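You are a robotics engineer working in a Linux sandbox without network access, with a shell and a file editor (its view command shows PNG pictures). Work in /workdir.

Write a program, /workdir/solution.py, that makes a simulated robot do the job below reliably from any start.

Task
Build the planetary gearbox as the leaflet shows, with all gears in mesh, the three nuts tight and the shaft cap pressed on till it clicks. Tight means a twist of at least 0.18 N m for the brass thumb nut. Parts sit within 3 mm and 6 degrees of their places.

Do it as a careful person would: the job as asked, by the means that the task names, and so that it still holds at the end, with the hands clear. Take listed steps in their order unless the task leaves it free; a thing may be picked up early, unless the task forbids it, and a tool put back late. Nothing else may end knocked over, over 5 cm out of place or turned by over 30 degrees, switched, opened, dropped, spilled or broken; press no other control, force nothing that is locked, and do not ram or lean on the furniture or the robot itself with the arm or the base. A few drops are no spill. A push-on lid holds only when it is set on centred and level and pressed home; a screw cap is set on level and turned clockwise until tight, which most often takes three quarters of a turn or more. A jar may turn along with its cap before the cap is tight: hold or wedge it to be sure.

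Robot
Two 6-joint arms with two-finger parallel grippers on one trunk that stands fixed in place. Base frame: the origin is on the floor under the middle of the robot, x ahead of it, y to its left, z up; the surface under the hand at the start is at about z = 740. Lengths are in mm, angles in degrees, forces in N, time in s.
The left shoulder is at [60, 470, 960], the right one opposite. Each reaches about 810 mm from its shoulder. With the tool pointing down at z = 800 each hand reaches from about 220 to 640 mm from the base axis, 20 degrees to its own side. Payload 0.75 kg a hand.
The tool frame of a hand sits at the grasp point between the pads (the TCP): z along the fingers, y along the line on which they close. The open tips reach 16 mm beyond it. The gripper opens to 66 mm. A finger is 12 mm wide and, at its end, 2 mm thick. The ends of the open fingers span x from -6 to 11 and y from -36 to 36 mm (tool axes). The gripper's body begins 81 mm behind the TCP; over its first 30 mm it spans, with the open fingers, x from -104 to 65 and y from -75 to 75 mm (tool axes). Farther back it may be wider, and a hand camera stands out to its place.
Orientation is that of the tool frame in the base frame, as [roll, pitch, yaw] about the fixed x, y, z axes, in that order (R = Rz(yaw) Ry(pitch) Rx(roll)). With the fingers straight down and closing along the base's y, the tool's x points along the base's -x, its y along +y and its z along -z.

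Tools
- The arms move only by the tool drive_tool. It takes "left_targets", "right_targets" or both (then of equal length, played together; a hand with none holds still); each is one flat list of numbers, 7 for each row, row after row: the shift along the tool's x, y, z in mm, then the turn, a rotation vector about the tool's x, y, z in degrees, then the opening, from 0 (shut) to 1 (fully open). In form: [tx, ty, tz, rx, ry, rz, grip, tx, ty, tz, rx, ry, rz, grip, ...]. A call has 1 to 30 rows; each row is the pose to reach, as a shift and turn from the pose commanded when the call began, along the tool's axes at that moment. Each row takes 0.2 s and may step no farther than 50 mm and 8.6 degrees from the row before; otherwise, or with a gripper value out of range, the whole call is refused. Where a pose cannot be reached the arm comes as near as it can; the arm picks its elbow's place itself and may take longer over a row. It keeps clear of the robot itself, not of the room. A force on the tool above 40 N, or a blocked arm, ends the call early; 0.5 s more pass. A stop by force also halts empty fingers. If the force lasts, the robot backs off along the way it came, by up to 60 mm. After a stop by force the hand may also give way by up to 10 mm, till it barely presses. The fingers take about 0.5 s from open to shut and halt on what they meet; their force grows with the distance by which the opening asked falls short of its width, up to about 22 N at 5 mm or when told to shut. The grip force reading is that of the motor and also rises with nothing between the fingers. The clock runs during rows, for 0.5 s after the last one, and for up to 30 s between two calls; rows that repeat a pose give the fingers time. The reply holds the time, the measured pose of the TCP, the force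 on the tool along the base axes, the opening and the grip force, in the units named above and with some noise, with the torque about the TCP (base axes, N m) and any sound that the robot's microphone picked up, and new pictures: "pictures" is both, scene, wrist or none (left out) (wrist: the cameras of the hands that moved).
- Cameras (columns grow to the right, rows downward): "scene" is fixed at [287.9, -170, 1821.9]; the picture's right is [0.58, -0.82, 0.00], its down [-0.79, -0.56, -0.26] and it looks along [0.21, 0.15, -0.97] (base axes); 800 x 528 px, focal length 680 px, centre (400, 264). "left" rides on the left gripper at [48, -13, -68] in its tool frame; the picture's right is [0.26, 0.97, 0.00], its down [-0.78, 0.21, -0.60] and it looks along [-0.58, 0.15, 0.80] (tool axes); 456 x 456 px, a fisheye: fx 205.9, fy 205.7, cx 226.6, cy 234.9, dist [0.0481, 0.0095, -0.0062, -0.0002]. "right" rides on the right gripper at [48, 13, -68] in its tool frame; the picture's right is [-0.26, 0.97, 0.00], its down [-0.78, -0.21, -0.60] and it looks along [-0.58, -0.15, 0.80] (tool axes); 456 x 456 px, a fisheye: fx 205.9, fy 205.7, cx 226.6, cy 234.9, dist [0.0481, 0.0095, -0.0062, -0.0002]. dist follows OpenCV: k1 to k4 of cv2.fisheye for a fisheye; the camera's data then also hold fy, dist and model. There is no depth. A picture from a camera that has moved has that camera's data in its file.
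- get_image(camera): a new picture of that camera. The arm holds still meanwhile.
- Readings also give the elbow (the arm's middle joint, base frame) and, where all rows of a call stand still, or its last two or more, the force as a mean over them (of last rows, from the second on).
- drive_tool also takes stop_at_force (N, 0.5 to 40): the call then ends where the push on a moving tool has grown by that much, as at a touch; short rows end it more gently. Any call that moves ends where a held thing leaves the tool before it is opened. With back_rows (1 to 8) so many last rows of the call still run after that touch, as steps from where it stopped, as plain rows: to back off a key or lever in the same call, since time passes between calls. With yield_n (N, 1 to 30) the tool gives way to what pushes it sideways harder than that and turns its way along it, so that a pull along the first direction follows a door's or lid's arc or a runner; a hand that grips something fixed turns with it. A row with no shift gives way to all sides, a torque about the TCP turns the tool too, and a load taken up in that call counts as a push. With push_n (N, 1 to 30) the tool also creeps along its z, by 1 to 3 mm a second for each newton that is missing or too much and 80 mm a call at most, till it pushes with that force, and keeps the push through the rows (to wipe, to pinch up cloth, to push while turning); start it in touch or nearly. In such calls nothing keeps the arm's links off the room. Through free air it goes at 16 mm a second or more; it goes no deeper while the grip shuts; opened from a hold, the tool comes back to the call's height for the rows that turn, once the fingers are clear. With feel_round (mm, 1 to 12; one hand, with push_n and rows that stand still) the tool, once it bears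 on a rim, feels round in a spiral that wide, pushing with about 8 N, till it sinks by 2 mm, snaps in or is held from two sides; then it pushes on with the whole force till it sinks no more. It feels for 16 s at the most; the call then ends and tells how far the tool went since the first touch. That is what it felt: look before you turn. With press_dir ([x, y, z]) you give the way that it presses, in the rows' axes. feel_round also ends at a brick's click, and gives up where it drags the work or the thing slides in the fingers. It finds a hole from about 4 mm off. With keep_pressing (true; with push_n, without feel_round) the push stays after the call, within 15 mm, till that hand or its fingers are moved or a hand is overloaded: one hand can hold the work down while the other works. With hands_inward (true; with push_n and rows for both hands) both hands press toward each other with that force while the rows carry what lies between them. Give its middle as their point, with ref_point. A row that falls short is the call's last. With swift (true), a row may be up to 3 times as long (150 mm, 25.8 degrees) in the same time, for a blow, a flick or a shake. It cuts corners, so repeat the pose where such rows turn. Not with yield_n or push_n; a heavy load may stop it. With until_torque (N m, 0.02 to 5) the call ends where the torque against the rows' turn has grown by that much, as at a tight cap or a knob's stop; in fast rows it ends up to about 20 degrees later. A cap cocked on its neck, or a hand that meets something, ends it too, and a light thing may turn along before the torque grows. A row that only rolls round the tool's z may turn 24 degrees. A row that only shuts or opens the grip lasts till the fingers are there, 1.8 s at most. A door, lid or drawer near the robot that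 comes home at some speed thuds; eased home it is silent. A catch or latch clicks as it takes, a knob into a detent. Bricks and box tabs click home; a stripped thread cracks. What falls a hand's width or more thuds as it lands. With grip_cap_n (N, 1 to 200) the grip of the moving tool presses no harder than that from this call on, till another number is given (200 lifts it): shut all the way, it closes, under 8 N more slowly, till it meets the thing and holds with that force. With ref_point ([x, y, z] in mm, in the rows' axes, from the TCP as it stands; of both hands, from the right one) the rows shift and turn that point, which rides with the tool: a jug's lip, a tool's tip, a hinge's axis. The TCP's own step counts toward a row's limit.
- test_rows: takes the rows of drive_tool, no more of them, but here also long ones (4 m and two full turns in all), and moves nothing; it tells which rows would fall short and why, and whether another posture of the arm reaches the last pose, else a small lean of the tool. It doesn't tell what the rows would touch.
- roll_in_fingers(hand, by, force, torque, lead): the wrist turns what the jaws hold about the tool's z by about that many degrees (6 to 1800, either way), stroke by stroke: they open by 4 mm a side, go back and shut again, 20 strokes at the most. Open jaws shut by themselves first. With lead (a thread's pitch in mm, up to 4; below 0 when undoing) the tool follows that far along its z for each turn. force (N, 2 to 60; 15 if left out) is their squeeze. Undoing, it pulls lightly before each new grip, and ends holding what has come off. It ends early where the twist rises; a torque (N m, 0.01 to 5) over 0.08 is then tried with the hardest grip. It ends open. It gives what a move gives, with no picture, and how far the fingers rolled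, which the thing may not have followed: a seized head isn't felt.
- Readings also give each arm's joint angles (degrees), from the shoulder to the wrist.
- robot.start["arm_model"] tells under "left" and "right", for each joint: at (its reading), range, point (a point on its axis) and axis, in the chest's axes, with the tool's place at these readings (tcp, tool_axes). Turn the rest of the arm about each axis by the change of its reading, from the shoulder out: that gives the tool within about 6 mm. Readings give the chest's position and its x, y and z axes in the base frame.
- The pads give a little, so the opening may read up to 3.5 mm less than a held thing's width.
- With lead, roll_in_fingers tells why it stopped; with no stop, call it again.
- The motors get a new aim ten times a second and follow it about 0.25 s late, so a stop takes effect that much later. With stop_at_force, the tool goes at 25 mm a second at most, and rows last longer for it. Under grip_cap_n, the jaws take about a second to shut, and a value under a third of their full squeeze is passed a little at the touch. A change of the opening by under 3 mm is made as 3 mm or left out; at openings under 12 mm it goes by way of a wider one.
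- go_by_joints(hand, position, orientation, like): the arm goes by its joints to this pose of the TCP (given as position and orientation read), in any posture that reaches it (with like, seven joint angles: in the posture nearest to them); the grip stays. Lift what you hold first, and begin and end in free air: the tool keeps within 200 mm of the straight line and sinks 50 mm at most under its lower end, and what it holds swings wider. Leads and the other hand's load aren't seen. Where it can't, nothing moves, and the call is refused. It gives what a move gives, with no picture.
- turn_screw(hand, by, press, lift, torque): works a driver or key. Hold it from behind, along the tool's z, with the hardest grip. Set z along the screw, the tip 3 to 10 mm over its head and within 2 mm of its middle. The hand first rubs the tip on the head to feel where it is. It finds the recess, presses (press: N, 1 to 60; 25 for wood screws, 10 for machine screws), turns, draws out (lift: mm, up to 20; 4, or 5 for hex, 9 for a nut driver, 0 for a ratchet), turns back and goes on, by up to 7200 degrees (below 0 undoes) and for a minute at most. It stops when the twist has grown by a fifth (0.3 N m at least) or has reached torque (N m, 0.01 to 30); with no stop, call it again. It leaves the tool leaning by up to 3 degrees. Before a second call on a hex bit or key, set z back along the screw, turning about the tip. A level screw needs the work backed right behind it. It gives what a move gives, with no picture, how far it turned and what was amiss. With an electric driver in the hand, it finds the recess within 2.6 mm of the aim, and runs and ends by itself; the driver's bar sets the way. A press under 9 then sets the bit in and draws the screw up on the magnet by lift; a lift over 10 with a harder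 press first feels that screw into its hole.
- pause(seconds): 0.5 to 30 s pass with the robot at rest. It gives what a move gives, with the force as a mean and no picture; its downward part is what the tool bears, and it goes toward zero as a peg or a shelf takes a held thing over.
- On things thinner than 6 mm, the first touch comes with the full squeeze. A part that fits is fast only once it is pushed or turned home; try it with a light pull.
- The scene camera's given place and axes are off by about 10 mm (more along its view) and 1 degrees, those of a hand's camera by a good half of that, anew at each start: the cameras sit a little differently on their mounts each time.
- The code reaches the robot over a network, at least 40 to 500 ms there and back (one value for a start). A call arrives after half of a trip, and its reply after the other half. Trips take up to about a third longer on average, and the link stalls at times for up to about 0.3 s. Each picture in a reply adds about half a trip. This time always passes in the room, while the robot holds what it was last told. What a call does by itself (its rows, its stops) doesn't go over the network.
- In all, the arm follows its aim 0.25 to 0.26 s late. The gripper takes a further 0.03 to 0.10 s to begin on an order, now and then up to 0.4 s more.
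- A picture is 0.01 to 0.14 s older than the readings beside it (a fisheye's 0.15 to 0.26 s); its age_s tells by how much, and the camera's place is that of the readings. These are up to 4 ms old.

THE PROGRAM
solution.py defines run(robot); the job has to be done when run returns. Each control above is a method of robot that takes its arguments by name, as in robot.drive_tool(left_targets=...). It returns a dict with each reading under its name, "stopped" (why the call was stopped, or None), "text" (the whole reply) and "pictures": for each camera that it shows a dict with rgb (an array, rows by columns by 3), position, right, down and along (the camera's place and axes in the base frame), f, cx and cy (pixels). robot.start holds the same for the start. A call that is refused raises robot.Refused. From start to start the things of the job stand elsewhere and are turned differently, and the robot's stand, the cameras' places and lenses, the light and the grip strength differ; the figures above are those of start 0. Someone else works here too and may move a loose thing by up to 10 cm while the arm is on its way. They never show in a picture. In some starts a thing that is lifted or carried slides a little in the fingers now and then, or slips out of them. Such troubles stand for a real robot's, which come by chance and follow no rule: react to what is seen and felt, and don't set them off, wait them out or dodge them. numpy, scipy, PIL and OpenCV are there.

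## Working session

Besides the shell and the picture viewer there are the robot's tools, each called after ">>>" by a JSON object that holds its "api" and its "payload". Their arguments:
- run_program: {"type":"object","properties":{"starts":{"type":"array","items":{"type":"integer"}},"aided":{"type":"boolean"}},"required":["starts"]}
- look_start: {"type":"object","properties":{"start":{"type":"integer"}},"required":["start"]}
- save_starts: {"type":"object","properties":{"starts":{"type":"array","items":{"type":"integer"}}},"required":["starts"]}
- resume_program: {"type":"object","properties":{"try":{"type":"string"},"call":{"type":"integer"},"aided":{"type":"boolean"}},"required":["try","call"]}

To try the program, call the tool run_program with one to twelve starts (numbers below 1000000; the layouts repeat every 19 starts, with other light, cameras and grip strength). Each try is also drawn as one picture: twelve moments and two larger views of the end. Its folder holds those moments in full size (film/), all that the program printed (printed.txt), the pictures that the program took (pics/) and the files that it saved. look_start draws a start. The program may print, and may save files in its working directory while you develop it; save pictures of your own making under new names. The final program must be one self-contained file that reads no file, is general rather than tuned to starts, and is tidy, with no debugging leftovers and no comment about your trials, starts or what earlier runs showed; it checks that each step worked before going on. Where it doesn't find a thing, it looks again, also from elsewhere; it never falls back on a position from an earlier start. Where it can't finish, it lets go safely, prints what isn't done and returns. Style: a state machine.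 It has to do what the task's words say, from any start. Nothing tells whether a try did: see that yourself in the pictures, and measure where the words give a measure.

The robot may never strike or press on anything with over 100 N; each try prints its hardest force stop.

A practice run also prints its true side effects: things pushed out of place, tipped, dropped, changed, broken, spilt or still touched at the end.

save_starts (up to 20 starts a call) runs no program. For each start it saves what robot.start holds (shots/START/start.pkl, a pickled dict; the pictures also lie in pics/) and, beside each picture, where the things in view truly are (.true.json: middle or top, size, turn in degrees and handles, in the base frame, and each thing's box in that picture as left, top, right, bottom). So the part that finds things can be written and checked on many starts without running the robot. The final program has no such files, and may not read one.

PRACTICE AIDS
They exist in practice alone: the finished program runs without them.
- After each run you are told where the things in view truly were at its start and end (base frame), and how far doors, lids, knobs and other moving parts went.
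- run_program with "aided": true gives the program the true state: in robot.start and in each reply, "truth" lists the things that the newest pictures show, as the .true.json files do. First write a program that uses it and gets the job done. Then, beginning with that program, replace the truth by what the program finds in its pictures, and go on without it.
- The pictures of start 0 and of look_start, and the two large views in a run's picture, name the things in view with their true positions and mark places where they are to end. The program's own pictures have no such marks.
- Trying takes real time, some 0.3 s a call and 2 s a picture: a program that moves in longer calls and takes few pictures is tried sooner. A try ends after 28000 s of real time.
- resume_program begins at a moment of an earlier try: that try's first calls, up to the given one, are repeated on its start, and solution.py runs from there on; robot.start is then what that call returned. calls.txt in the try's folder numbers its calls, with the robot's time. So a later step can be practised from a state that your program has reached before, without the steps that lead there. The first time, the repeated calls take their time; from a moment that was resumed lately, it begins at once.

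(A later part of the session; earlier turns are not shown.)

View /workdir/v/a.png

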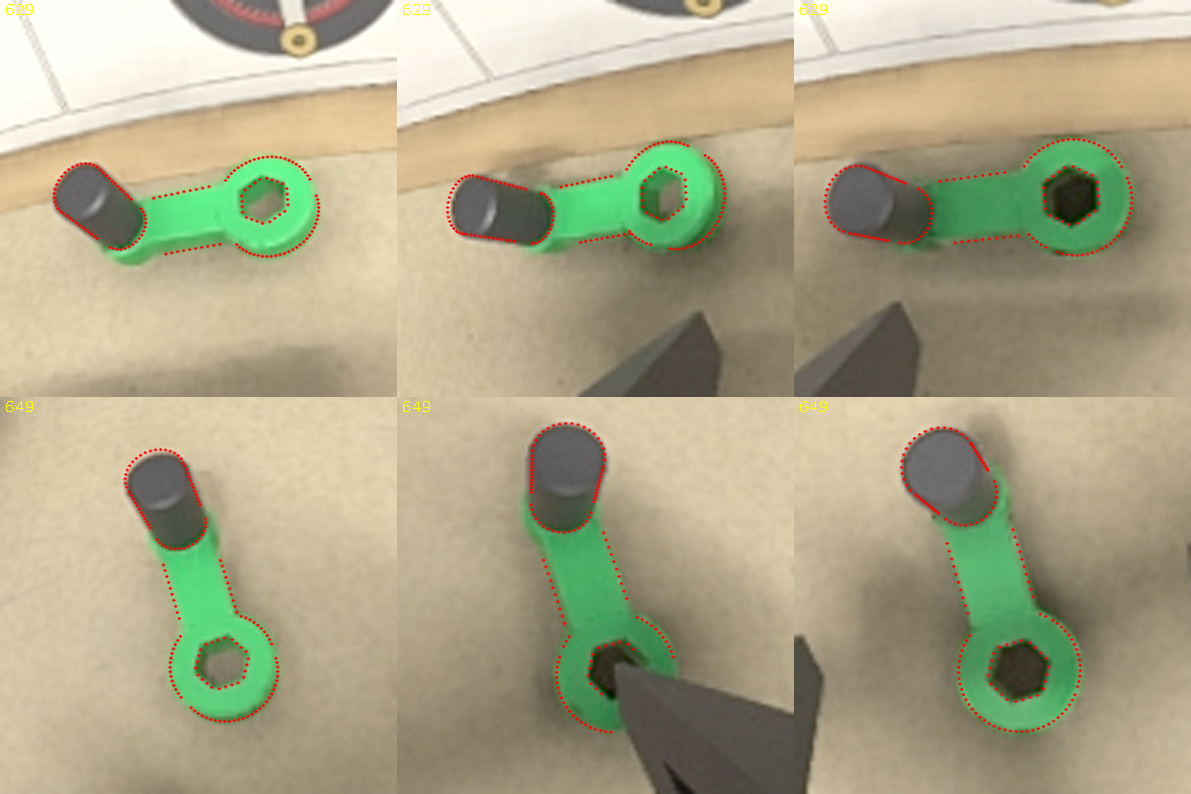

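```bash
cd /workdir && wc -l src/*.py && cat src/z_run.py
```

```text
   158 src/a_geom.py
   350 src/b_vision.py
   260 src/c_parts.py
   342 src/d_arm.py
   161 src/e_plan.py
   166 src/f_survey.py
   201 src/g_work.py
   112 src/h_skills.py
   517 src/z_run.py
  2267 total


# --------------------------------------------------------------------------------------
# The state machine. Each state does one step, checks it and returns the next state.
# --------------------------------------------------------------------------------------
SETBACKS_PER_SEAT = 14


class Job:
    def __init__(self, robot):
        self.robot, self.work = robot, Work()
        self.hands = [Hand(robot, "left"), Hand(robot, "right")]
        self.hands[0].partner, self.hands[1].partner = self.hands[::-1]
        self.step, self.setbacks, self.tries = 0, 0, collections.Counter()
        self.part = self.carry = self.hand = None
        self.calibrated, self.doubts = False, []

    @property
    def seat(self):
        return SEATS[self.step]

    @property
    def first_turn(self):
        return FIRST_TURN * (self.seat.kind is NUT)

    @property
    def load(self):
        return apply(self.carry.held, self.part.kind.outline) if self.holding() else NO_LOAD

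    def run(self, state):
        while state:
            note('==', state.__name__, self.step, self.hand and self.hand.side, 't', self.hands[0].reply['t'])  # dev
            dev_hook(self, state)  # dev
            try:
                state = state()
            except (Trouble, self.robot.Refused) as trouble:
                state = self.setback(trouble, self.recover)

    def setback(self, reason, state):
        """Count something that went wrong; go on with this state unless it has been too much."""
        print(f"{self.seat.kind.name}: {reason}")
        note('!!', reason)  # dev
        self.setbacks += 1
        return state if self.setbacks <= SETBACKS_PER_SEAT else self.give_up if self.setbacks <= SETBACKS_PER_SEAT + 3 else self.report

    # ----- helpers

    def count(self, what):
        """How often this has happened at the present seat, this time included."""
        self.tries[what] += 1
        return self.tries[what]

    def nearest_hand(self, place):
        return min(self.hands, key=lambda hand: length(place - hand.shoulder[:3, 3]))

    def use(self, hand):
        """Make this the working hand, with the other one out of its way."""
        self.hand = hand
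        self.park(hand.partner)

    def park(self, hand):
        if length(hand.tool[:3, 3] - hand.park_pose()[:3, 3]) > 40:
            hand.travel(hand.park_pose(), self.work.drums())

    def plan(self, part, relay=True):
        work = self.work
        for drums in (np.vstack([work.drums(part), work.pegs, work.edges]), work.drums(part)):
            carry = plan_carry(self.hands, part, work.goals(self.seat), drums, self.first_turn, work.rests(part, self.hands) if relay else ())
            if carry and carry.cost < NO_WAY_COST:
                break
        return carry

    def views(self, place, side):
        """Three close pictures of a place with open fingers, the last from straight above."""
        hand = self.hand
        hand.opening = FULL_GAP
        tool = hand.view_pose(place, place[2] + 36, -20.0 * side * hand.sign)
        ahead = ahead_of(tool)
        return [hand.peek(hand.within_reach(shifted(tool, shift)), self.work.drums())
                for shift in (22 * UP - 55 * ahead, 10 * UP - 20 * ahead + 40 * side * np.cross(UP, ahead), ORIGIN)]

    def see_loose(self, shot):
        """Refit the part that the open fingers are above."""
        part = self.part
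        fit = fit_shape([shot], part.kind.shape, part.frame, (0.01, 0.01, 2, 2, 2, 0.3), others=self.work.solids(part))
        shot.marks.append((part.kind.shape, fit.frame))  # dev
        note('  near', twist_between(part.frame, fit.frame)[2:], fit.share, fit.count, 'tool', apply(inverse(part.frame), apply(shot.tool, CORNER)) - apply(self.carry.hold.tool, CORNER))  # dev
        if fit.share < 0.35:
            raise Trouble("it is not between the fingers")
        part.frame = fit.frame

    def see_held(self, shot):
        """Refit where the part sits in the fingers; return whether it was seen there."""
        kind, frame, tool = self.part.kind, shot.tool @ self.carry.held, shot.tool
        tilt = min(4.0, (kind.radius / 14) ** 2)
        spread = (0.01, 0.01, 4, 2, 2, 0.1) if kind is DOWEL else (tilt, tilt, 4, 2, 2, 1)
        expected = pose(frame[:3, 3], (tool @ self.carry.taken)[:3, :3]) if not kind.period else None
        fit = fit_shape([shot], kind.shape, frame, spread, expected=expected)
        if fit.share < 0.7:
            corner = tool @ pose(CORNER)
            starts = [start for pivot in ((0, -9, 9) if kind.radius > 15 else (0,)) for slide in (0, -4, 4)
                      for start in tooth_phases(kind, corner @ pose(axes=about_y(pivot)) @ inverse(corner) @ shifted(frame, slide * ahead_of(tool)))]
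            other = max((fit_shape([shot], kind.shape, start, spread, (6, 4, 2.5, 1.5, 1.5)) for start in starts), key=lambda fit: fit.count)
            fit = other if other.count > 1.15 * fit.count else fit
        if fit.share > 0.4:
            self.carry.held = inverse(tool) @ fit.frame
        self.part.frame = tool @ self.carry.held
        shot.marks.append((kind.shape, fit.frame))  # dev
        note('  in hand', twist_between(np.eye(4), self.carry.hold.tool @ self.carry.held), fit.share, fit.count)  # dev
        return fit.share > 0.4

    def holding(self):
        return self.carry is not None and self.carry.hand.opening == 0 and -6 < self.carry.hand.gap - self.carry.hold.width < 3.5

    def let_go(self):
        hand = self.hand
        hand.relax()
        self.part.frame = hand.tool @ self.carry.held
        hand.grip(self.carry.hold.width + LEAVING_ROOM)
        self.carry, self.part.failed_grips = None, []
        hand.move(raised(hand.tool, 10), hand.lifted(hand.tool, 25), pace=10)

    # ----- states

    def calibrate(self):
        for hand in self.hands:
            hand.move(hand.park_pose(), pace=45)
        for hand in self.hands:
            calibrate(hand, self.setbacks)
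            hand.move(raised(hand.tool, 60), hand.park_pose(), pace=45)
        left, right = (hand.from_robot((500, 0, 750)) for hand in self.hands)
        if length((left - right)[:2]) > 45:
            raise Trouble("the two cameras place the base differently")
        self.calibrated = True
        return self.survey

    def survey(self):
        """Look over the whole worktop and list the loose parts."""
        shots, work = [], self.work
        if self.count("survey") % 2 == 0:
            work.decoys = NO_DRUMS
        for hand in self.hands:
            self.use(hand)
            hand.opening = FULL_GAP
            for x, y in SURVEY_SPOTS:
                place = work.base[:3, 3] + about_z(yaw_of(hand.shoulder)) @ (x, hand.sign * y, 0) + 12 * self.setbacks * toward(110.0 * self.setbacks)
                shots.append(hand.peek(hand.view_pose(place, 125), work.drums()))
        work.take_stock(shots)
        return self.choose

    def choose(self):
        """Pick the loose part that is handiest for the next seat."""
        parts = self.work.loose(self.seat.kind)
        if not parts:
            return self.setback("none is in sight", self.survey)
        carries = [self.plan(part, relay=False) for part in parts]
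        self.part = parts[np.argmin([(carry.cost if carry else NO_WAY_COST) + length(part.place) / 100 for part, carry in zip(parts, carries)])]
        return self.locate

    def locate(self):
        """Measure the part from close by, with the hand that is to take it."""
        part, work = self.part, self.work
        carry = self.plan(part)
        hand = carry.hand if carry else self.nearest_hand(part.place)
        self.use(hand)
        shots = self.views(part.place, np.sign(hand.joints_for(part.frame @ carry.hold.tool)[5]) if carry else hand.side_of_wrist)
        found = sight(part.kind, shots, part.middle, 130, work.taken(part))
        if not found:
            return self.setback("it is not where it was", self.search)
        score, rough = max(found, key=lambda pair: pair[0] - length((pair[1][:3, 3] - part.middle)[:2]) / 250)
        note('  sighted', score, rough[:3, 3])  # dev
        if length((rough[:3, 3] - part.middle)[:2]) > 22:
            if score < 0.3:
                return self.setback("it is not where it was", self.search)
            part.frame = rough
            return self.setback("it has been moved", self.locate)
        fit = measure(part.kind, shots, shifted(rough, max(0, part.place[2] - rough[2, 3] - 8) * UP), work.solids(part))
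        for shot in shots:  # dev
            shot.marks.append((part.kind.shape, fit.frame))  # dev
        note('  measured', fit.frame[:3, 3], 'lean', lean_of(fit.frame), 'yaw', yaw_of(fit.frame), fit.share, fit.count)  # dev
        if fit.share < 0.45:
            if fit.share < 0.38 or self.count("unclear") % 2 == 0:
                work.decoys = np.vstack([work.decoys, (*rough[:3, 3], 10.0)])
            return self.setback("its edges do not show clearly", self.search)
        part.frame = fit.frame
        self.carry = self.plan(part)
        if self.carry is None:
            return self.setback("neither hand can take it", self.search)
        return self.locate if self.carry.hand is not hand and self.count("other hand") % 2 else self.take

    def search(self):
        """Look round the place where the part was last known, from higher up."""
        part, work = self.part, self.work
        self.use(self.nearest_hand(part.place))
        hand = self.hand
        hand.opening, self.carry = FULL_GAP, None
        shots = [hand.peek(hand.view_pose(part.place + 70 * toward(hand.bearing_to(part.place) + angle + 25 * self.setbacks), 140), work.drums(part))
                 for angle in (180, 70, -70)]
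        found = sight(part.kind, shots, part.place, 220, work.taken(part))
        note('  search', *['%.2f@%d,%d' % (score, *frame[:2, 3]) for score, frame in found[:3]])  # dev
        searches, spares = self.count("search"), work.spares[part.kind]
        if spares and spares[0][0] > max([score for score, _ in found], default=0) and not self.tries["lifted"]:
            found = [spares.pop(0)]
        if found and found[0][0] > 0.22 and searches % 3:
            part.frame = found[0][1]
            return self.locate
        return self.check if self.tries["at seat"] and searches % 2 else self.survey

    def take(self):
        part, carry, work = self.part, self.carry, self.work
        self.use(carry.hand)
        hand, kind = self.hand, part.kind
        note('  carry', hand.side, carry.cost, 'relay' * carry.relay, carry.goal[:3, 3].round(), 'lean', carry.hold.lean, 'width', carry.hold.width,  # dev
             hand.joints_for(part.frame @ carry.hold.tool).round(), hand.joints_for(carry.goal @ carry.hold.tool).round())  # dev
        hand.opening = min(FULL_GAP, carry.hold.width + TAKING_ROOM)
        part.failed_grips.append((part.frame @ carry.hold.tool)[:3, 1])
        top = part.drums[:, 2].max() - apply(part.frame @ carry.hold.tool, CORNER)[2]
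        self.see_loose(hand.travel(raised(part.frame @ carry.hold.tool, np.clip(top, 9, 40) + 16), work.drums(), look=True))
        for attempt in range(2):
            if attempt:
                hand.move(raised(hand.tool, 10), raised(hand.tool, 25), pace=12)
            self.see_loose(hand.move(raised(part.frame @ carry.hold.tool, 11), pace=12, look=True))
            above = hand.settle(CORNER, apply(part.frame @ carry.hold.tool, CORNER))
            note('  beside', above)  # dev
            if abs(above) < 1.8:
                break
        if above > 3:
            raise Trouble("the fingers do not get down beside it")
        hand.grip(0)
        carry.held = carry.taken = inverse(hand.tool) @ part.frame
        carry.held[1, 3] -= apply(carry.held, carry.hold.point)[1]
        note('  gripped', above, hand.gap)  # dev
        if not self.holding():
            raise Trouble("the fingers have not got it")
        self.tries["at seat"], carry.source = 0, part.frame
        self.count("lifted")
        hand.move(raised(hand.tool, 8), hand.lifted(hand.tool, 25), pace=8)
        self.see_held(hand.move(hand.lifted(hand.tool, 15), look=True))
        if not self.holding():
            raise Trouble("it has slipped out of the fingers")
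        return self.lay_down if carry.relay else self.hover

    def lay_down(self):
        """Stand the part on a bare patch, to take it again with another hold or the other hand."""
        hand, carry, part = self.hand, self.carry, self.part
        self.see_held(hand.travel(raised(carry.goal @ inverse(carry.held), 30), self.work.drums(part), self.load, look=True))
        tool = carry.goal @ inverse(carry.held)
        hand.move(raised(tool, 12), pace=12)
        foot = apply(carry.held, -part.kind.depth / 2 * UP)
        above = hand.settle(foot, apply(tool, foot), BOARD - TABLE + 5)
        note('  laid', above)  # dev
        self.let_go()
        return self.locate if self.count("laid down") < 3 else self.setback("it had to be laid down once more", self.locate)

    def put_aside(self):
        """Find a place for a part that sits badly in the fingers."""
        hand, carry, drums = self.hand, self.carry, self.work.drums(self.part)
        ways = [way_to_leave(hand, inverse(carry.held), carry.hold.width, frames, drums, hand.side_of_wrist)
                for frames in self.work.rests(self.part, self.hands)]
        carry.goal = min([way for way in ways if way[1] is not None], key=lambda way: way[0], default=(0, carry.source))[1]
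        carry.relay = True
        return self.lay_down

    def hover(self):
        """Bring the part over its seat, and measure both."""
        hand, carry, part, seat, work = self.hand, self.carry, self.part, self.seat, self.work
        goal = way_to_leave(hand, inverse(carry.held), carry.hold.width, work.goals(seat), work.drums(part), hand.side_of_wrist, self.first_turn)[1]
        if goal is None:
            return self.setback("it cannot be seated as it is held", self.put_aside)
        carry.goal = goal
        tool = self.over_seat(seat.rim + 22)
        shot = hand.peek(shifted(tool, -min(28, part.kind.radius + 12) * ahead_of(tool)), work.drums(part), self.load)
        self.see_held(shot)
        if not work.anchor(shot):
            return self.setback("the base is not where it was", self.find_base)
        work.follow([shot])
        if not np.isfinite(hand.strain(self.over_seat(seat.rim))):
            return self.setback("it has shifted in the fingers", self.hover)
        high = max(seat.rim + 18, (hand.tool @ carry.held)[2, 3] - work.seat_frames(seat)[1][2, 3])
        hand.move(*(self.over_seat(rise) for rise in (high, (high + seat.rim + 18) / 2, seat.rim + 18)), pace=12)
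        shot = hand.move(self.over_seat(seat.rim + 7), pace=10, look=True)
        self.see_held(shot)
        work.anchor(shot, reaches=(6, 4, 2.5, 1.5, 1.5))
        return self.insert

    def over_seat(self, rise):
        """The tool's pose that holds the part so high over its seat, turned about as planned."""
        mouth = self.work.seat_frames(self.seat)[0]
        angle = yaw_of(self.carry.goal) - yaw_of(mouth)
        return raised(spun(mouth, angle - wrap(angle, self.seat.period or 0.5)), rise) @ inverse(self.carry.held)

    def find_base(self):
        """Look at the base from high up, in case it has been shifted or turned."""
        hand, work = self.hand, self.work
        self.use(hand)
        place = work.base[:3, 3] + 60 * toward(hand.bearing_to(ORIGIN) + 180 + 50 * self.setbacks)
        shot = hand.peek(hand.view_pose(place, 170), work.drums(self.part), self.load)
        if self.holding():
            self.see_held(shot)
        if not work.find_again(shot):
            return self.setback("the base is not in sight", self.find_base)
        if self.holding():
            return self.hover
        return self.choose if self.part is None else self.tighten if self.part.seat and self.part.kind is NUT else self.check

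    def insert(self):
        hand, carry, part, seat, work = self.hand, self.carry, self.part, self.seat, self.work
        mouth, bottom = (apply(frame, -part.kind.depth * UP) for frame in work.seat_frames(seat))
        pecks = self.count("peck")
        aside = 0.7 * (pecks > 2) * toward(110.0 * pecks)
        foot = apply(carry.held, -part.kind.depth * UP)
        off = apply(hand.tool, foot) - mouth
        if length(off[:2]) > 7 or off[2] < seat.rim:
            return self.setback("it is not above its seat", self.hover)
        rise = feel_in(hand, foot, mouth + aside, bottom, seat)
        if not self.holding():
            raise Trouble("it has slipped out of the fingers")
        if rise > seat.entered:
            hand.relax()
            hand.move(raised(hand.tool, 8), pace=8)
            if part.kind is CRANK:
                work.turn_sun(1)
            return self.hover if pecks % 4 else self.setback("it does not go in", self.put_aside)
        if self.first_turn:
            axis = pose(apply(hand.tool, foot))
            hand.sweep([spun(axis, -angle) @ inverse(axis) @ hand.tool for angle in np.linspace(0, self.first_turn, 7)], 0.0)
        self.count("at seat")
        self.let_go()
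        return self.check

    def check(self):
        """See that the part which was let go sits where it should."""
        part, seat, work, kind = self.part, self.seat, self.work, self.part.kind
        yaw = yaw_of(part.frame)
        shots = self.views(work.seat_frames(seat)[1][:3, 3], self.hand.side_of_wrist)
        if not work.align(shots, part):
            return self.setback("the base is not where it was", self.find_base)
        mouth, rest = work.seat_frames(seat)
        starts = [start for rise in np.arange(0, seat.rim + 3, 5.0) for start in tooth_phases(kind, pose(mouth[:3, 3] + rise * UP, about_z(yaw)))]
        fit = best_fit(shots, kind, starts, work.solids(part), min(3.0, (kind.radius / 14) ** 2), (5, 3, 2, 1.5, 1.5))
        off = apply(inverse(rest), fit.frame[:3, 3])
        for shot in shots:  # dev
            shot.marks.append((kind.shape, fit.frame, work.solids(part)))  # dev
        note('  result', off, 'lean', lean_of(fit.frame), 'yaw', yaw_of(fit.frame), fit.share, fit.count)  # dev
        if fit.share < 0.4:
            return self.setback("it is not in its seat", self.search)
        part.frame = fit.frame
        low, high = (-7.5, 5.0) if kind is NUT else (-2.6, 2.6)
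        if length(off[:2]) > 3.3 or not low < off[2] < high or lean_of(fit.frame) > (9 if kind.radius < 15 else 5):
            self.carry = self.plan(part)
            return self.setback("it does not sit right", self.take if self.carry else self.locate)
        part.seat, part.frame = seat, pose(fit.frame[:3, 3], work.base[:3, :3] @ about_z(yaw_of(fit.frame) - yaw_of(work.base)))
        work.follow(shots)
        if kind is COVER:
            work.turn_sun(hex_turn(shots[-1], raised(work.seated(SUN)[0].frame, 30.5)))
        return self.tighten if kind is NUT else self.press_cap if kind is CAP else self.advance

    def advance(self):
        onward = self.find_base if self.seat.kind is NUT else self.choose
        self.step, self.setbacks, self.tries, self.part = self.step + 1, 0, collections.Counter(), None
        for hand in self.hands:
            hand.heard = ""
        return onward if self.step < len(SEATS) else self.finish

    def tighten(self):
        """One hand presses on the rim of the base while the other runs the nut down and tightens it."""
        part, work = self.part, self.work
        cost, hand, swing, hold = self.plan_tightening()
        note('  strokes', hand.side, cost, swing[0], swing[1] - swing[2], hand.joints_for(nut_tool(part.place, swing[1], swing[0])).round(),  # dev
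             'holder', apply(hold, CORNER).round(), hand.partner.joints_for(hold).round())  # dev
        self.use(hand)
        hand.opening = STROKE_GAP + 2
        strokes = Strokes(hand, part.place.copy(), *swing)
        self.see_nut(hand.peek(raised(strokes.start, 25), work.drums()), strokes)
        touch(hand.partner, hold, work.drums())
        hand.partner.press(CORNER, 12.0)
        self.see_nut(hand.move(raised(strokes.start, 12), pace=12, look=True), strokes)
        hand.settle(CORNER, apply(strokes.start, CORNER))
        if not strokes.rehearse():
            raise Trouble("the hand does not swing evenly about it")
        rise = self.run_down(strokes)
        for _ in range(12):
            strokes.turn(28)
        tight = self.is_tight(strokes)
        hand.grip(STROKE_GAP)
        for each in self.hands:
            each.relax()
            each.move(raised(each.tool, 10), each.lifted(each.tool, 30), pace=12)
        note('  tightened', rise, tight)  # dev
        if rise < 1.5 and tight:
            return self.advance
        if self.count("not tight") < 3:
            return self.find_base
        fault = f"was not felt to reach {NUT_TORQUE} N m" if rise < 1.5 else "has not run down"
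        self.doubts.append(f"nut {len(work.seated(NUT))} {fault}")
        return self.advance

    def plan_tightening(self):
        """(cost, the hand that turns the nut, its swing, the pose in which the other hand holds the base down)"""
        part, work, plans = self.part, self.work, []
        rim = [apply(work.base, 76 * toward(angle)) for angle in np.arange(0.0, 360.0, 10.0) if abs(wrap(angle, 120)) < 35]
        for hand in self.hands:
            cost, *swing = plan_strokes(hand, np.r_[part.place[:2], NUT_SEATED], work.drums(part))
            if np.isfinite(cost):
                swept = np.vstack([gripper_hull(tool, STROKE_GAP) for tool in Strokes(hand, part.place, *swing).tools()])
                hold_cost, hold = plan_touch(hand.partner, rim, work.drums()[1:], swept)
                plans.append((cost + hold_cost / 2, hand, swing, hold))
        best = min(plans, key=lambda plan: plan[0], default=(np.inf,))
        if not np.isfinite(best[0]):
            raise Trouble("the hands cannot both get at the base")
        return best

    def see_nut(self, shot, strokes):
        """Refit the nut on its stud; return how high above its seat it is."""
        shifts = ORIGIN, *4 * toward(np.arange(0.0, 360.0, 60.0)), *8 * toward(np.arange(0.0, 360.0, 30.0))
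        fit = max((fit_shape([shot], NUT.shape, pose(strokes.seen + shift), (0.01, 0.01, 0.01, 3, 3, 1.5), (7, 4, 2.5, 1.5))
                   for shift in shifts), key=lambda fit: fit.count)
        shot.marks.append((NUT.shape, fit.frame))  # dev
        note('  nut', fit.frame[:3, 3], fit.share, fit.count)  # dev
        if fit.share < 0.4:
            raise Trouble("it is not seen on its stud")
        self.part.frame, strokes.seen = fit.frame, fit.frame[:3, 3].copy()
        return strokes.seen[2] - NUT_SEATED

    def run_down(self, strokes):
        """Turn the nut till the twist rises or it must have reached the cover; return how high above its seat it is."""
        span, twists = strokes.first - strokes.last, []
        rise = strokes.seen[2] - NUT_SEATED
        for count in range(int((max(rise, 0) + 2.5) / THREAD_PITCH * 360 / span)):
            twist, shot = strokes.turn(look=count % 4 == 3)
            twists.append(twist)
            if shot:
                rise = self.see_nut(shot, strokes)
                if rise < 1.5 and len(twists) > 10 and min(twists[-3:]) > np.median(twists[:-3]) + 0.05:
                    break
        return rise

    def is_tight(self, strokes):
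        """Whether a slow turn is stopped by the twist that the task asks for."""
        for _ in range(3):
            try:
                strokes.turn(28, until_torque=NUT_TORQUE)
            except Trouble as stop:
                note('  stop', stop)  # dev
                if "torque" not in str(stop):
                    raise
                return True
        return False

    def press_cap(self):
        """Press on the cap with shut fingers, harder and harder, till it clicks."""
        part, work = self.part, self.work
        if not self.clicked():
            plans = [(*plan_touch(hand, [part.place], work.drums(part)), hand) for hand in self.hands]
            _, tool, hand = min(plans, key=lambda plan: plan[0] + 2 * (plan[2] is not self.hand))
            self.use(hand)
            touch(hand, tool, work.drums())
            for force in range(6, 27, 4):
                hand.press(CORNER, force)
                note('  pressed', force, hand.lift, hand.heard)  # dev
                if self.clicked():
                    break
            hand.relax()
            hand.move(hand.lifted(hand.tool, 25), pace=12)
        if self.clicked():
            return self.advance
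        part.seat = None
        return self.setback("it has not clicked", self.check)

    def clicked(self):
        return any(sound in hand.heard for hand in self.hands for sound in ("snap", "click"))

    def recover(self):
        """After a stop: lift both hands clear, and go on from what they hold."""
        holding, below = self.holding(), self.hand and self.hand.tool[:2, 3]
        for hand in self.hands:
            if hand.tool[2, 3] < 120 or not self.calibrated:
                if hand is self.hand and not holding:
                    hand.grip(max(hand.opening, hand.gap + LEAVING_ROOM))
                hand.move(raised(hand.tool, 8), hand.lifted(hand.tool, 35), pace=12)
        if not self.calibrated:
            return self.calibrate
        if holding:
            self.see_held(self.hand.grip(0, look=True))
            return self.put_aside if self.carry.relay else self.hover
        if self.part is None:
            return self.survey
        if self.part.seat:
            return self.find_base
        dropped, self.carry = self.carry and self.carry.source is not None, None
        if dropped:
            self.part.frame = pose(np.r_[below, BOARD + self.part.kind.depth])
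        return self.check if self.tries["at seat"] else self.search if dropped else self.locate

    def give_up(self):
        """Lay down what is held, and take the hands away."""
        if self.holding():
            self.put_aside()()
        return self.finish

    def finish(self):
        for hand in self.hands:
            self.park(hand)
        return self.report

    def report(self):
        for seat in SEATS[self.step:]:
            print(f"Not done: the {seat.kind.name} at {np.round(seat.place[:2]).tolist()} on the base")
        for doubt in self.doubts:
            print("Unsure:", doubt)
        if self.step == len(SEATS):
            print("The gearbox is built.")


def run(robot):
    job = Job(robot)
    job.run(job.calibrate)
```

```bash
cd /workdir && cat src/g_work.py src/h_skills.py
```

```text
# --------------------------------------------------------------------------------------
# Calibration: each arm learns its true geometry from its own fingers and from the base
# --------------------------------------------------------------------------------------
CALIBRATION_VIEWS = ((40, 130, 20, 40), (150, 110, 15, 50), (30, 110, 55, 45), (110, 190, 60, 20), (60, 95, 15, 30), (0, 80, 25, 42))


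def calibrate(hand, attempt):
    """Tie the hand to the frame of the base as it stands; raise Trouble if that fails."""
    hand.shoulder, hand.offsets, hand.mount, hand.sightings = hand.given_shoulder, np.zeros(6), hand.given_mount, []
    shots = []
    for gap in (66, 33, 10):
        hand.opening = gap
        spot = np.array([470, hand.sign * (60 + 2.5 * gap), 0]) + 70 * min(attempt, 1) * toward(140.0 * attempt)
        shots.append(hand.move(hand.view_pose(spot, 960), pace=45, look=True))
    hand.fingers = fit_mount(shots, hand.given_mount)
    hand.mount, hand.opening = hand.fingers.frame, FULL_GAP
    found = [(fit, shot) for shot in shots for fit in [find_base(hand.locate(shot), DISC_LEVEL)] if fit]
    note(hand.side, 'mount', twist_between(hand.given_mount, hand.mount), hand.fingers.share, [(f.count, round(f.share, 2)) for f, _ in found])  # dev
    if not found or hand.fingers.share < 0.4:
        raise Trouble(f"the {hand.side} camera does not see the base and its own fingers")
    fit, shot = max(found, key=lambda pair: pair[0].count)
    to_work = inverse(pose(np.r_[fit.frame[:2, 3], DISC_LEVEL], about_z(yaw_of(fit.frame))))
    hand.shoulder, fit.frame = to_work @ hand.shoulder, to_work @ fit.frame
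    miss = hand.learn(hand.locate(shot), fit)
    for back, height, swing, lean in CALIBRATION_VIEWS:
        place = -back * toward(hand.bearing_to(ORIGIN) - hand.sign * swing)
        shot = hand.move(hand.view_pose(place, height, swing, lean), pace=45, look=True)
        fit = fit_shape([shot], BASE_SHAPE, np.eye(4), (3, 3, 3, 15, 15, 15), (14, 10, 7, 4, 2.5, 1.5, 1.5))
        if fit.share < 0.6:
            shot = hand.shot()
            fit = find_base(shot, 0.0)
        if fit:
            miss = hand.learn(shot, fit)
            note('   ', twist_between(np.eye(4), fit.frame), fit.share, fit.count, miss)  # dev
        if miss > 6:
            break
    note('offsets', hand.offsets, 'shoulder', twist_between(np.eye(4), hand.shoulder))  # dev
    if miss > 6 or len(hand.sightings) < 6:
        raise Trouble(f"the {hand.side} camera's views of the base do not agree")


# --------------------------------------------------------------------------------------
# What is known of the worktop: the base, the parts and the free places
# --------------------------------------------------------------------------------------
SURVEY_SPOTS = ((-40, 60), (-170, 60), (-170, 230), (-150, 400), (-30, 420), (-40, 240), (80, 400), (80, 230), (70, 70))


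class Work:
    def __init__(self):
        self.base, self.parts = np.eye(4), []
        self.middle = self.bare = None
        self.pegs = self.edges = self.decoys = NO_DRUMS
        self.spares = {}

    @property
    def grid(self):
        return level_grid(self.middle, 540, SEARCH_STEP)

    def drums(self, but=None):
        return np.vstack([placed_bulk(BASE_SHAPE, self.base)] + [part.drums for part in self.parts if part is not but])

    def taken(self, but):
        """The drums in which a part need not be looked for. The disc is among them unless the part may lie on it."""
        on_disc = length((but.place - self.base[:3, 3])[:2]) < DISC_RADIUS + 40
        return np.vstack([self.drums(but)[int(on_disc):], self.decoys])

    def solids(self, but=None):
        return placed_solids(BASE_SHAPE, self.base) + [solid for part in self.parts if part is not but
                                                       for solid in placed_solids(part.kind.shape, part.frame)]

    def seated(self, kind):
        return [part for part in self.parts if part.kind is kind and part.seat]

    def loose(self, kind):
        return [part for part in self.parts if part.kind is kind and not part.seat]

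    def take_stock(self, shots):
        """Find all parts that are not yet seated, the pegs beside them and the bare patches."""
        self.parts = [part for part in self.parts if part.seat]
        for kind in LOOKS:
            missing = sum(seat.kind is kind for seat in SEATS) - len(self.seated(kind))
            if missing:
                found = sight(kind, shots, self.base[:3, 3], 540, np.vstack([self.drums(), self.decoys]))
                self.parts += [Part(kind, frame) for _, frame in found[:missing]]
                self.spares[kind] = found[missing:]
                note(kind.name, *['%.2f@%d,%d' % (score, *frame[:2, 3]) for score, frame in found[:missing + 1]])  # dev
        self.middle = np.r_[self.base[:2, 3], BOARD]
        rough, self.edges = mosaic(shots, self.grid, roughness, 1.0), board_edges(shots, self.grid)
        self.bare = rough < max(0.66, 1.6 * np.median(rough[rough < 0.9]))
        room = room_on(self.grid, self.drums())
        pegs = self.grid[::2, ::2][((ndimage.distance_transform_edt(~self.bare) * SEARCH_STEP > 6.5) & (room > 7) & (room < 45))[::2, ::2]]
        self.pegs = np.c_[pegs[:, :2], np.tile((2.0, 2.0), (len(pegs), 1))]

    def rests(self, part, hands):
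        """Poses in which the part can be laid down on a bare patch, those that suit both arms first."""
        grid = self.grid
        room = np.float32(np.minimum(ndimage.distance_transform_edt(self.bare) * SEARCH_STEP + 3, room_on(grid, np.vstack([self.drums(part), self.edges]))))
        spots, spot_room = grid[::5, ::5].reshape(-1, 3), room[::5, ::5].ravel()
        spots[(abs(spots - self.edges[:, :3].mean(0)) > np.ptp(self.edges[:, :3], axis=0) / 2 + 15)[:, :2].any(1), 2] = TABLE
        reach = np.max([np.linalg.norm(spots - hand.shoulder[:3, 3], axis=1) for hand in hands], 0)
        merit = np.minimum(spot_room, 45) - np.maximum(reach, 640) / 3 - np.linalg.norm(spots - self.base[:3, 3], axis=1) / 8
        merit[(spot_room < min(part.kind.radius, 20) + 8) | (reach > 900)] = -np.inf
        for _ in range(18):
            if np.isfinite(merit.max()):
                spot = spots[merit.argmax()]
                merit[np.linalg.norm(spots - spot, axis=1) < 45] = -np.inf
                for frames in resting_poses(part, spot):
                    drums = Part(part.kind, frames[0]).drums
                    if (sample(room, (drums[:, :2] - grid[0, 0, :2]) / SEARCH_STEP) > drums[:, 3] + 6).all():
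                        yield frames

    def seat_frames(self, seat):
        """Where a part meets its seat as things stand now, and where it comes to rest; both at the height of rest."""
        rest = self.base @ pose(seat.place + seat.top * UP)
        pins = [part for part in self.parts if part.seat and part.kind in (DOWEL, SUN) and length(part.seat.place - seat.place) < 1]
        if seat.kind is PLANET:
            sun = self.seated(SUN)[0]
            rest = pose(rest[:3, 3], about_z(2 * heading(pins[0].place - sun.place) - yaw_of(sun.frame) + 190))
        elif seat.kind is RING:
            sides = np.array([heading(planet.place - rest[:3, 3]) for planet in self.seated(PLANET)])
            phases = sides + (wrap(np.array([yaw_of(planet.frame) for planet in self.seated(PLANET)]) - sides, 20) + 10) / 3
            rest = pose(rest[:3, 3], about_z(np.angle(np.exp(54j * np.radians(phases)).sum(), deg=True) / 54))
        elif seat.kind is COVER:
            rest = spun(rest, 60)
        elif seat.kind is CRANK:
            rest = pose(rest[:3, 3], pins[0].frame[:3, :3])
        on_pin = pins and seat.kind not in (RING, COVER)
        return pose(np.r_[pins[0].place[:2], rest[2, 3]], rest[:3, :3]) if on_pin else rest, rest

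    def turn_sun(self, teeth):
        """Turn the sun's frame on by whole teeth. Its x is taken to point at a flat of the hexagon."""
        sun = self.seated(SUN)[0]
        sun.frame = spun(sun.frame, teeth * SUN.period)

    def goals(self, seat):
        """All poses in which a part may be let go at its seat."""
        frame = raised(self.seat_frames(seat)[1], seat.free + 2 * (seat.kind in (BEARING, PLANET)))
        return turned_goals(frame, seat.period)

    def move_base(self, frame):
        for part in self.parts:
            if part.seat:
                part.frame = frame @ inverse(self.base) @ part.frame
        self.base = frame

    def fit_base(self, shot, but=None, reaches=(10, 7, 4, 2.5, 1.5, 1.5)):
        covers = [cover for cover in self.seated(COVER) if cover is not but]
        shape = base_shape(True, range(len(self.seated(DOWEL)), 3), not self.seated(SUN), not self.seated(RING), not covers)
        for cover in covers:
            shape.join(COVER.shape, inverse(self.base) @ cover.frame)
        level = pose(np.r_[self.base[:2, 3], 0], about_z(yaw_of(self.base)))
        fit = fit_shape([shot], shape, self.base, (0.2, 0.2, 1, 3, 3, 0.4), reaches, self.solids(), expected=level)
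        shot.marks[:] = [m for m in shot.marks if len(m[0].points) != len(shape.points)] + [(shape, fit.frame, self.solids())]  # dev
        return fit

    def anchor(self, shot, but=None, **options):
        """Refit the base, with all that sits on it, to a picture; return whether it was seen."""
        fit = self.fit_base(shot, but, **options)
        note('  base', twist_between(np.eye(4), fit.frame), fit.share, fit.count)  # dev
        if fit.share > 0.53 and fit.count > 40:
            self.move_base(fit.frame)
        return fit.share > 0.53 and fit.count > 40

    def align(self, shots, but):
        """Anchor the base to each picture in turn, and make their cameras agree on it; return whether it was seen."""
        seen = []
        for shot in shots:
            before = self.base
            if self.anchor(shot, but):
                for earlier in seen:
                    earlier.locate(self.base @ inverse(before) @ earlier.camera, earlier.mount)
                seen.append(shot)
        return bool(seen)

    def find_again(self, shot):
        """Like anchor, for a base that may have been shifted and turned."""
        before, fits = self.base, []
        for place in (before[:3, 3], find_disc(shot, 0.0)):
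            for angle in np.arange(-42, 43, 6.0) if place is not None else ():
                self.move_base(pose(np.r_[place[:2], 0], about_z(yaw_of(before) + angle)))
                fits.append(self.fit_base(shot))
        self.move_base(max(fits, key=lambda fit: fit.count).frame)
        if self.anchor(shot):
            return True
        self.move_base(before)
        return False

    def follow(self, shots):
        """Refit the seated dowels and gears, which lean and turn a little in their seats."""
        for part in self.parts:
            if part.seat and part.kind in ((SUN,) if self.seated(COVER) else (DOWEL, SUN, PLANET)):
                others = self.solids(part)
                fit = max((fit_shape(shots, part.kind.shape, frame, (0.01, 0.01, 4, 1.5, 1.5, 0.01), others=others)
                           for frame in tooth_phases(part.kind, part.frame)), key=lambda fit: fit.count)
                note('  seated', part.kind.name, twist_between(part.frame, fit.frame)[2:5], fit.share, fit.count)  # dev
                if fit.share > 0.4 and fit.count > 15:
                    slip = yaw_of(part.frame) - yaw_of(fit.frame)
                    part.frame = spun(fit.frame, slip - wrap(slip, part.kind.period or 1))
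                shots[-1].marks.append((part.kind.shape, part.frame, others))  # dev


# --------------------------------------------------------------------------------------
# Handwork: feeling a part into its seat, and running a nut down
# --------------------------------------------------------------------------------------
NUT_SEATED, NUT_TORQUE, THREAD_PITCH, RUN_UP = 57.4, 0.18, 1.0, 4.0


def feel_in(hand, foot, mouth, bottom, seat):
    """Ease the foot of a held part down through the mouth to the bottom, stirring it where it sticks.

    Return how far above the bottom the foot stays.
    """
    owed, stalls, waits, lowest = -hand.idle, 0, 5, np.inf
    log = []  # dev
    for _ in range(60):
        here = apply(hand.tool, foot)
        rise = here[2] - bottom[2]
        miss = (bottom + (mouth - bottom) * np.clip((rise - seat.rim + 8) / 5, 0, 1) - here)[:2]
        if rise < lowest - 1:
            lowest, stalls = rise, 0
        near, astray = rise < seat.rim + 1.2, length(miss) > 0.5
        log.append('%.1f(%.1f %.1f)' % (rise, *miss))  # dev
        if rise <= seat.free or owed > 14 or stalls >= (2 if rise < seat.free + 1.5 else 5):
            break
        if rise > seat.rim + 2.8:
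            down = float(np.clip((rise - seat.rim - 2) / 2, 1.3, 4))
            hand.glide(foot, np.r_[0.5 * miss, -down])
        elif rise > seat.rim + 0.3 and astray and waits:
            down, waits = 0.0, waits - 1
            hand.glide(foot, np.r_[0.5 * miss, 0], 0.6 * (-1) ** waits)
        elif owed < 2.8 or not near:
            down = 1.6 if rise > seat.rim - 2 else float(np.clip(rise - seat.free + 0.4, 1.3, 2.6))
            hand.glide(foot, np.r_[0.5 * astray * miss, -down])
        else:
            down, stalls = 0.8 * bool(stalls), stalls + 1
            hand.jiggle(foot, np.r_[0.8 * miss, -down if down else 1.0], 0.8 + 0.35 * stalls, seat.roll, 100.0 * stalls)
            log.append('J')  # dev
        sunk = here[2] - apply(hand.tool, foot)[2]
        owed = still_owed(owed, down, sunk)
        if not near and rise - sunk < seat.rim + 1.2:
            owed = min(owed, 1.0)
    note('  lowered to %.1f owed %.1f:' % (rise, owed), *log[3:])  # dev
    return rise


def touch(hand, tool, drums):
    """Bring the shut fingers down on what lies at the corner of this pose."""
    hand.opening = 3.0
    hand.travel(raised(tool, 30), drums)
    hand.move(raised(tool, 12), pace=12)
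    above = hand.settle(CORNER, apply(tool, CORNER) + 2 * UP, 6.0)
    note('  touched', above, hand.lift)  # dev
    if abs(above) > 5:
        raise Trouble("the fingers do not rest where they should")


class Strokes:
    """Swings of a hand about a nut. The arm's errors at both ends of the swing are learned and made up for.

    The fingers shut only after a short run-up, since the joints jerk as their friction changes sides.
    """

    def __init__(self, hand, top, lean, first, last):
        self.hand, self.lean, self.first, self.last = hand, lean, first - RUN_UP, last
        self.top = self.seen = top
        self.lead_first, self.lead_last = np.zeros(3), np.zeros(3)

    @property
    def start(self):
        return nut_tool(self.seen, self.first, self.lean)

    def tools(self, count=5):
        return [nut_tool(self.top + lead, azimuth, self.lean) for lead, azimuth in
                zip(np.linspace(self.lead_first, self.lead_last, count), np.linspace(self.first, self.last, count))]

    def error(self, azimuth):
        return apply(self.hand.tool, CORNER) - apply(nut_tool(self.top, azimuth, self.lean), CORNER)

    def swing_back(self, opening, gain, look=False):
        """Open and swing to the start, about the place where the nut was last seen."""
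        self.top = self.seen
        tools = self.tools()
        behind = nut_tool(self.top + self.lead_first, self.first + RUN_UP, self.lean)
        shot = self.hand.sweep([*tools[:0:-1], behind, tools[0]], opening, look)
        self.lead_first = self.lead_first - gain * self.error(self.first)
        return shot

    def rehearse(self):
        """Swing with open fingers till both ends are met well; return whether they are."""
        self.top = self.seen
        for count in range(7):
            self.hand.sweep(self.tools(), STROKE_GAP + 2)
            at_end = self.error(self.last)
            self.lead_last = self.lead_last - 0.7 * at_end
            self.swing_back(STROKE_GAP + 2, 0.7)
            miss = max(length(self.error(self.first)), length(at_end))
            note('  dry', self.error(self.first), at_end, self.lead_first, self.lead_last)  # dev
            if count and miss < 1.6:
                break
        return miss < 3.5

    def turn(self, rows=4, look=False, **options):
        """Grip, turn, open and swing back. Return the twist at the end of the turn and, with look, a picture."""
        at_start = self.error(self.first)  # dev
        self.hand.sweep(self.tools(rows + 1), 0.0, **options)
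        twist, gap = self.hand.twist, self.hand.gap
        note('  stroke', at_start.round(1), self.error(self.last).round(1), gap, twist, self.hand.partner.lift, self.lead_first.round(1), self.lead_last.round(1))  # dev
        shot = self.swing_back(STROKE_GAP - 3, 0.3, look)
        if gap < 20:
            raise Trouble("the fingers missed the nut")
        return twist, shot
```

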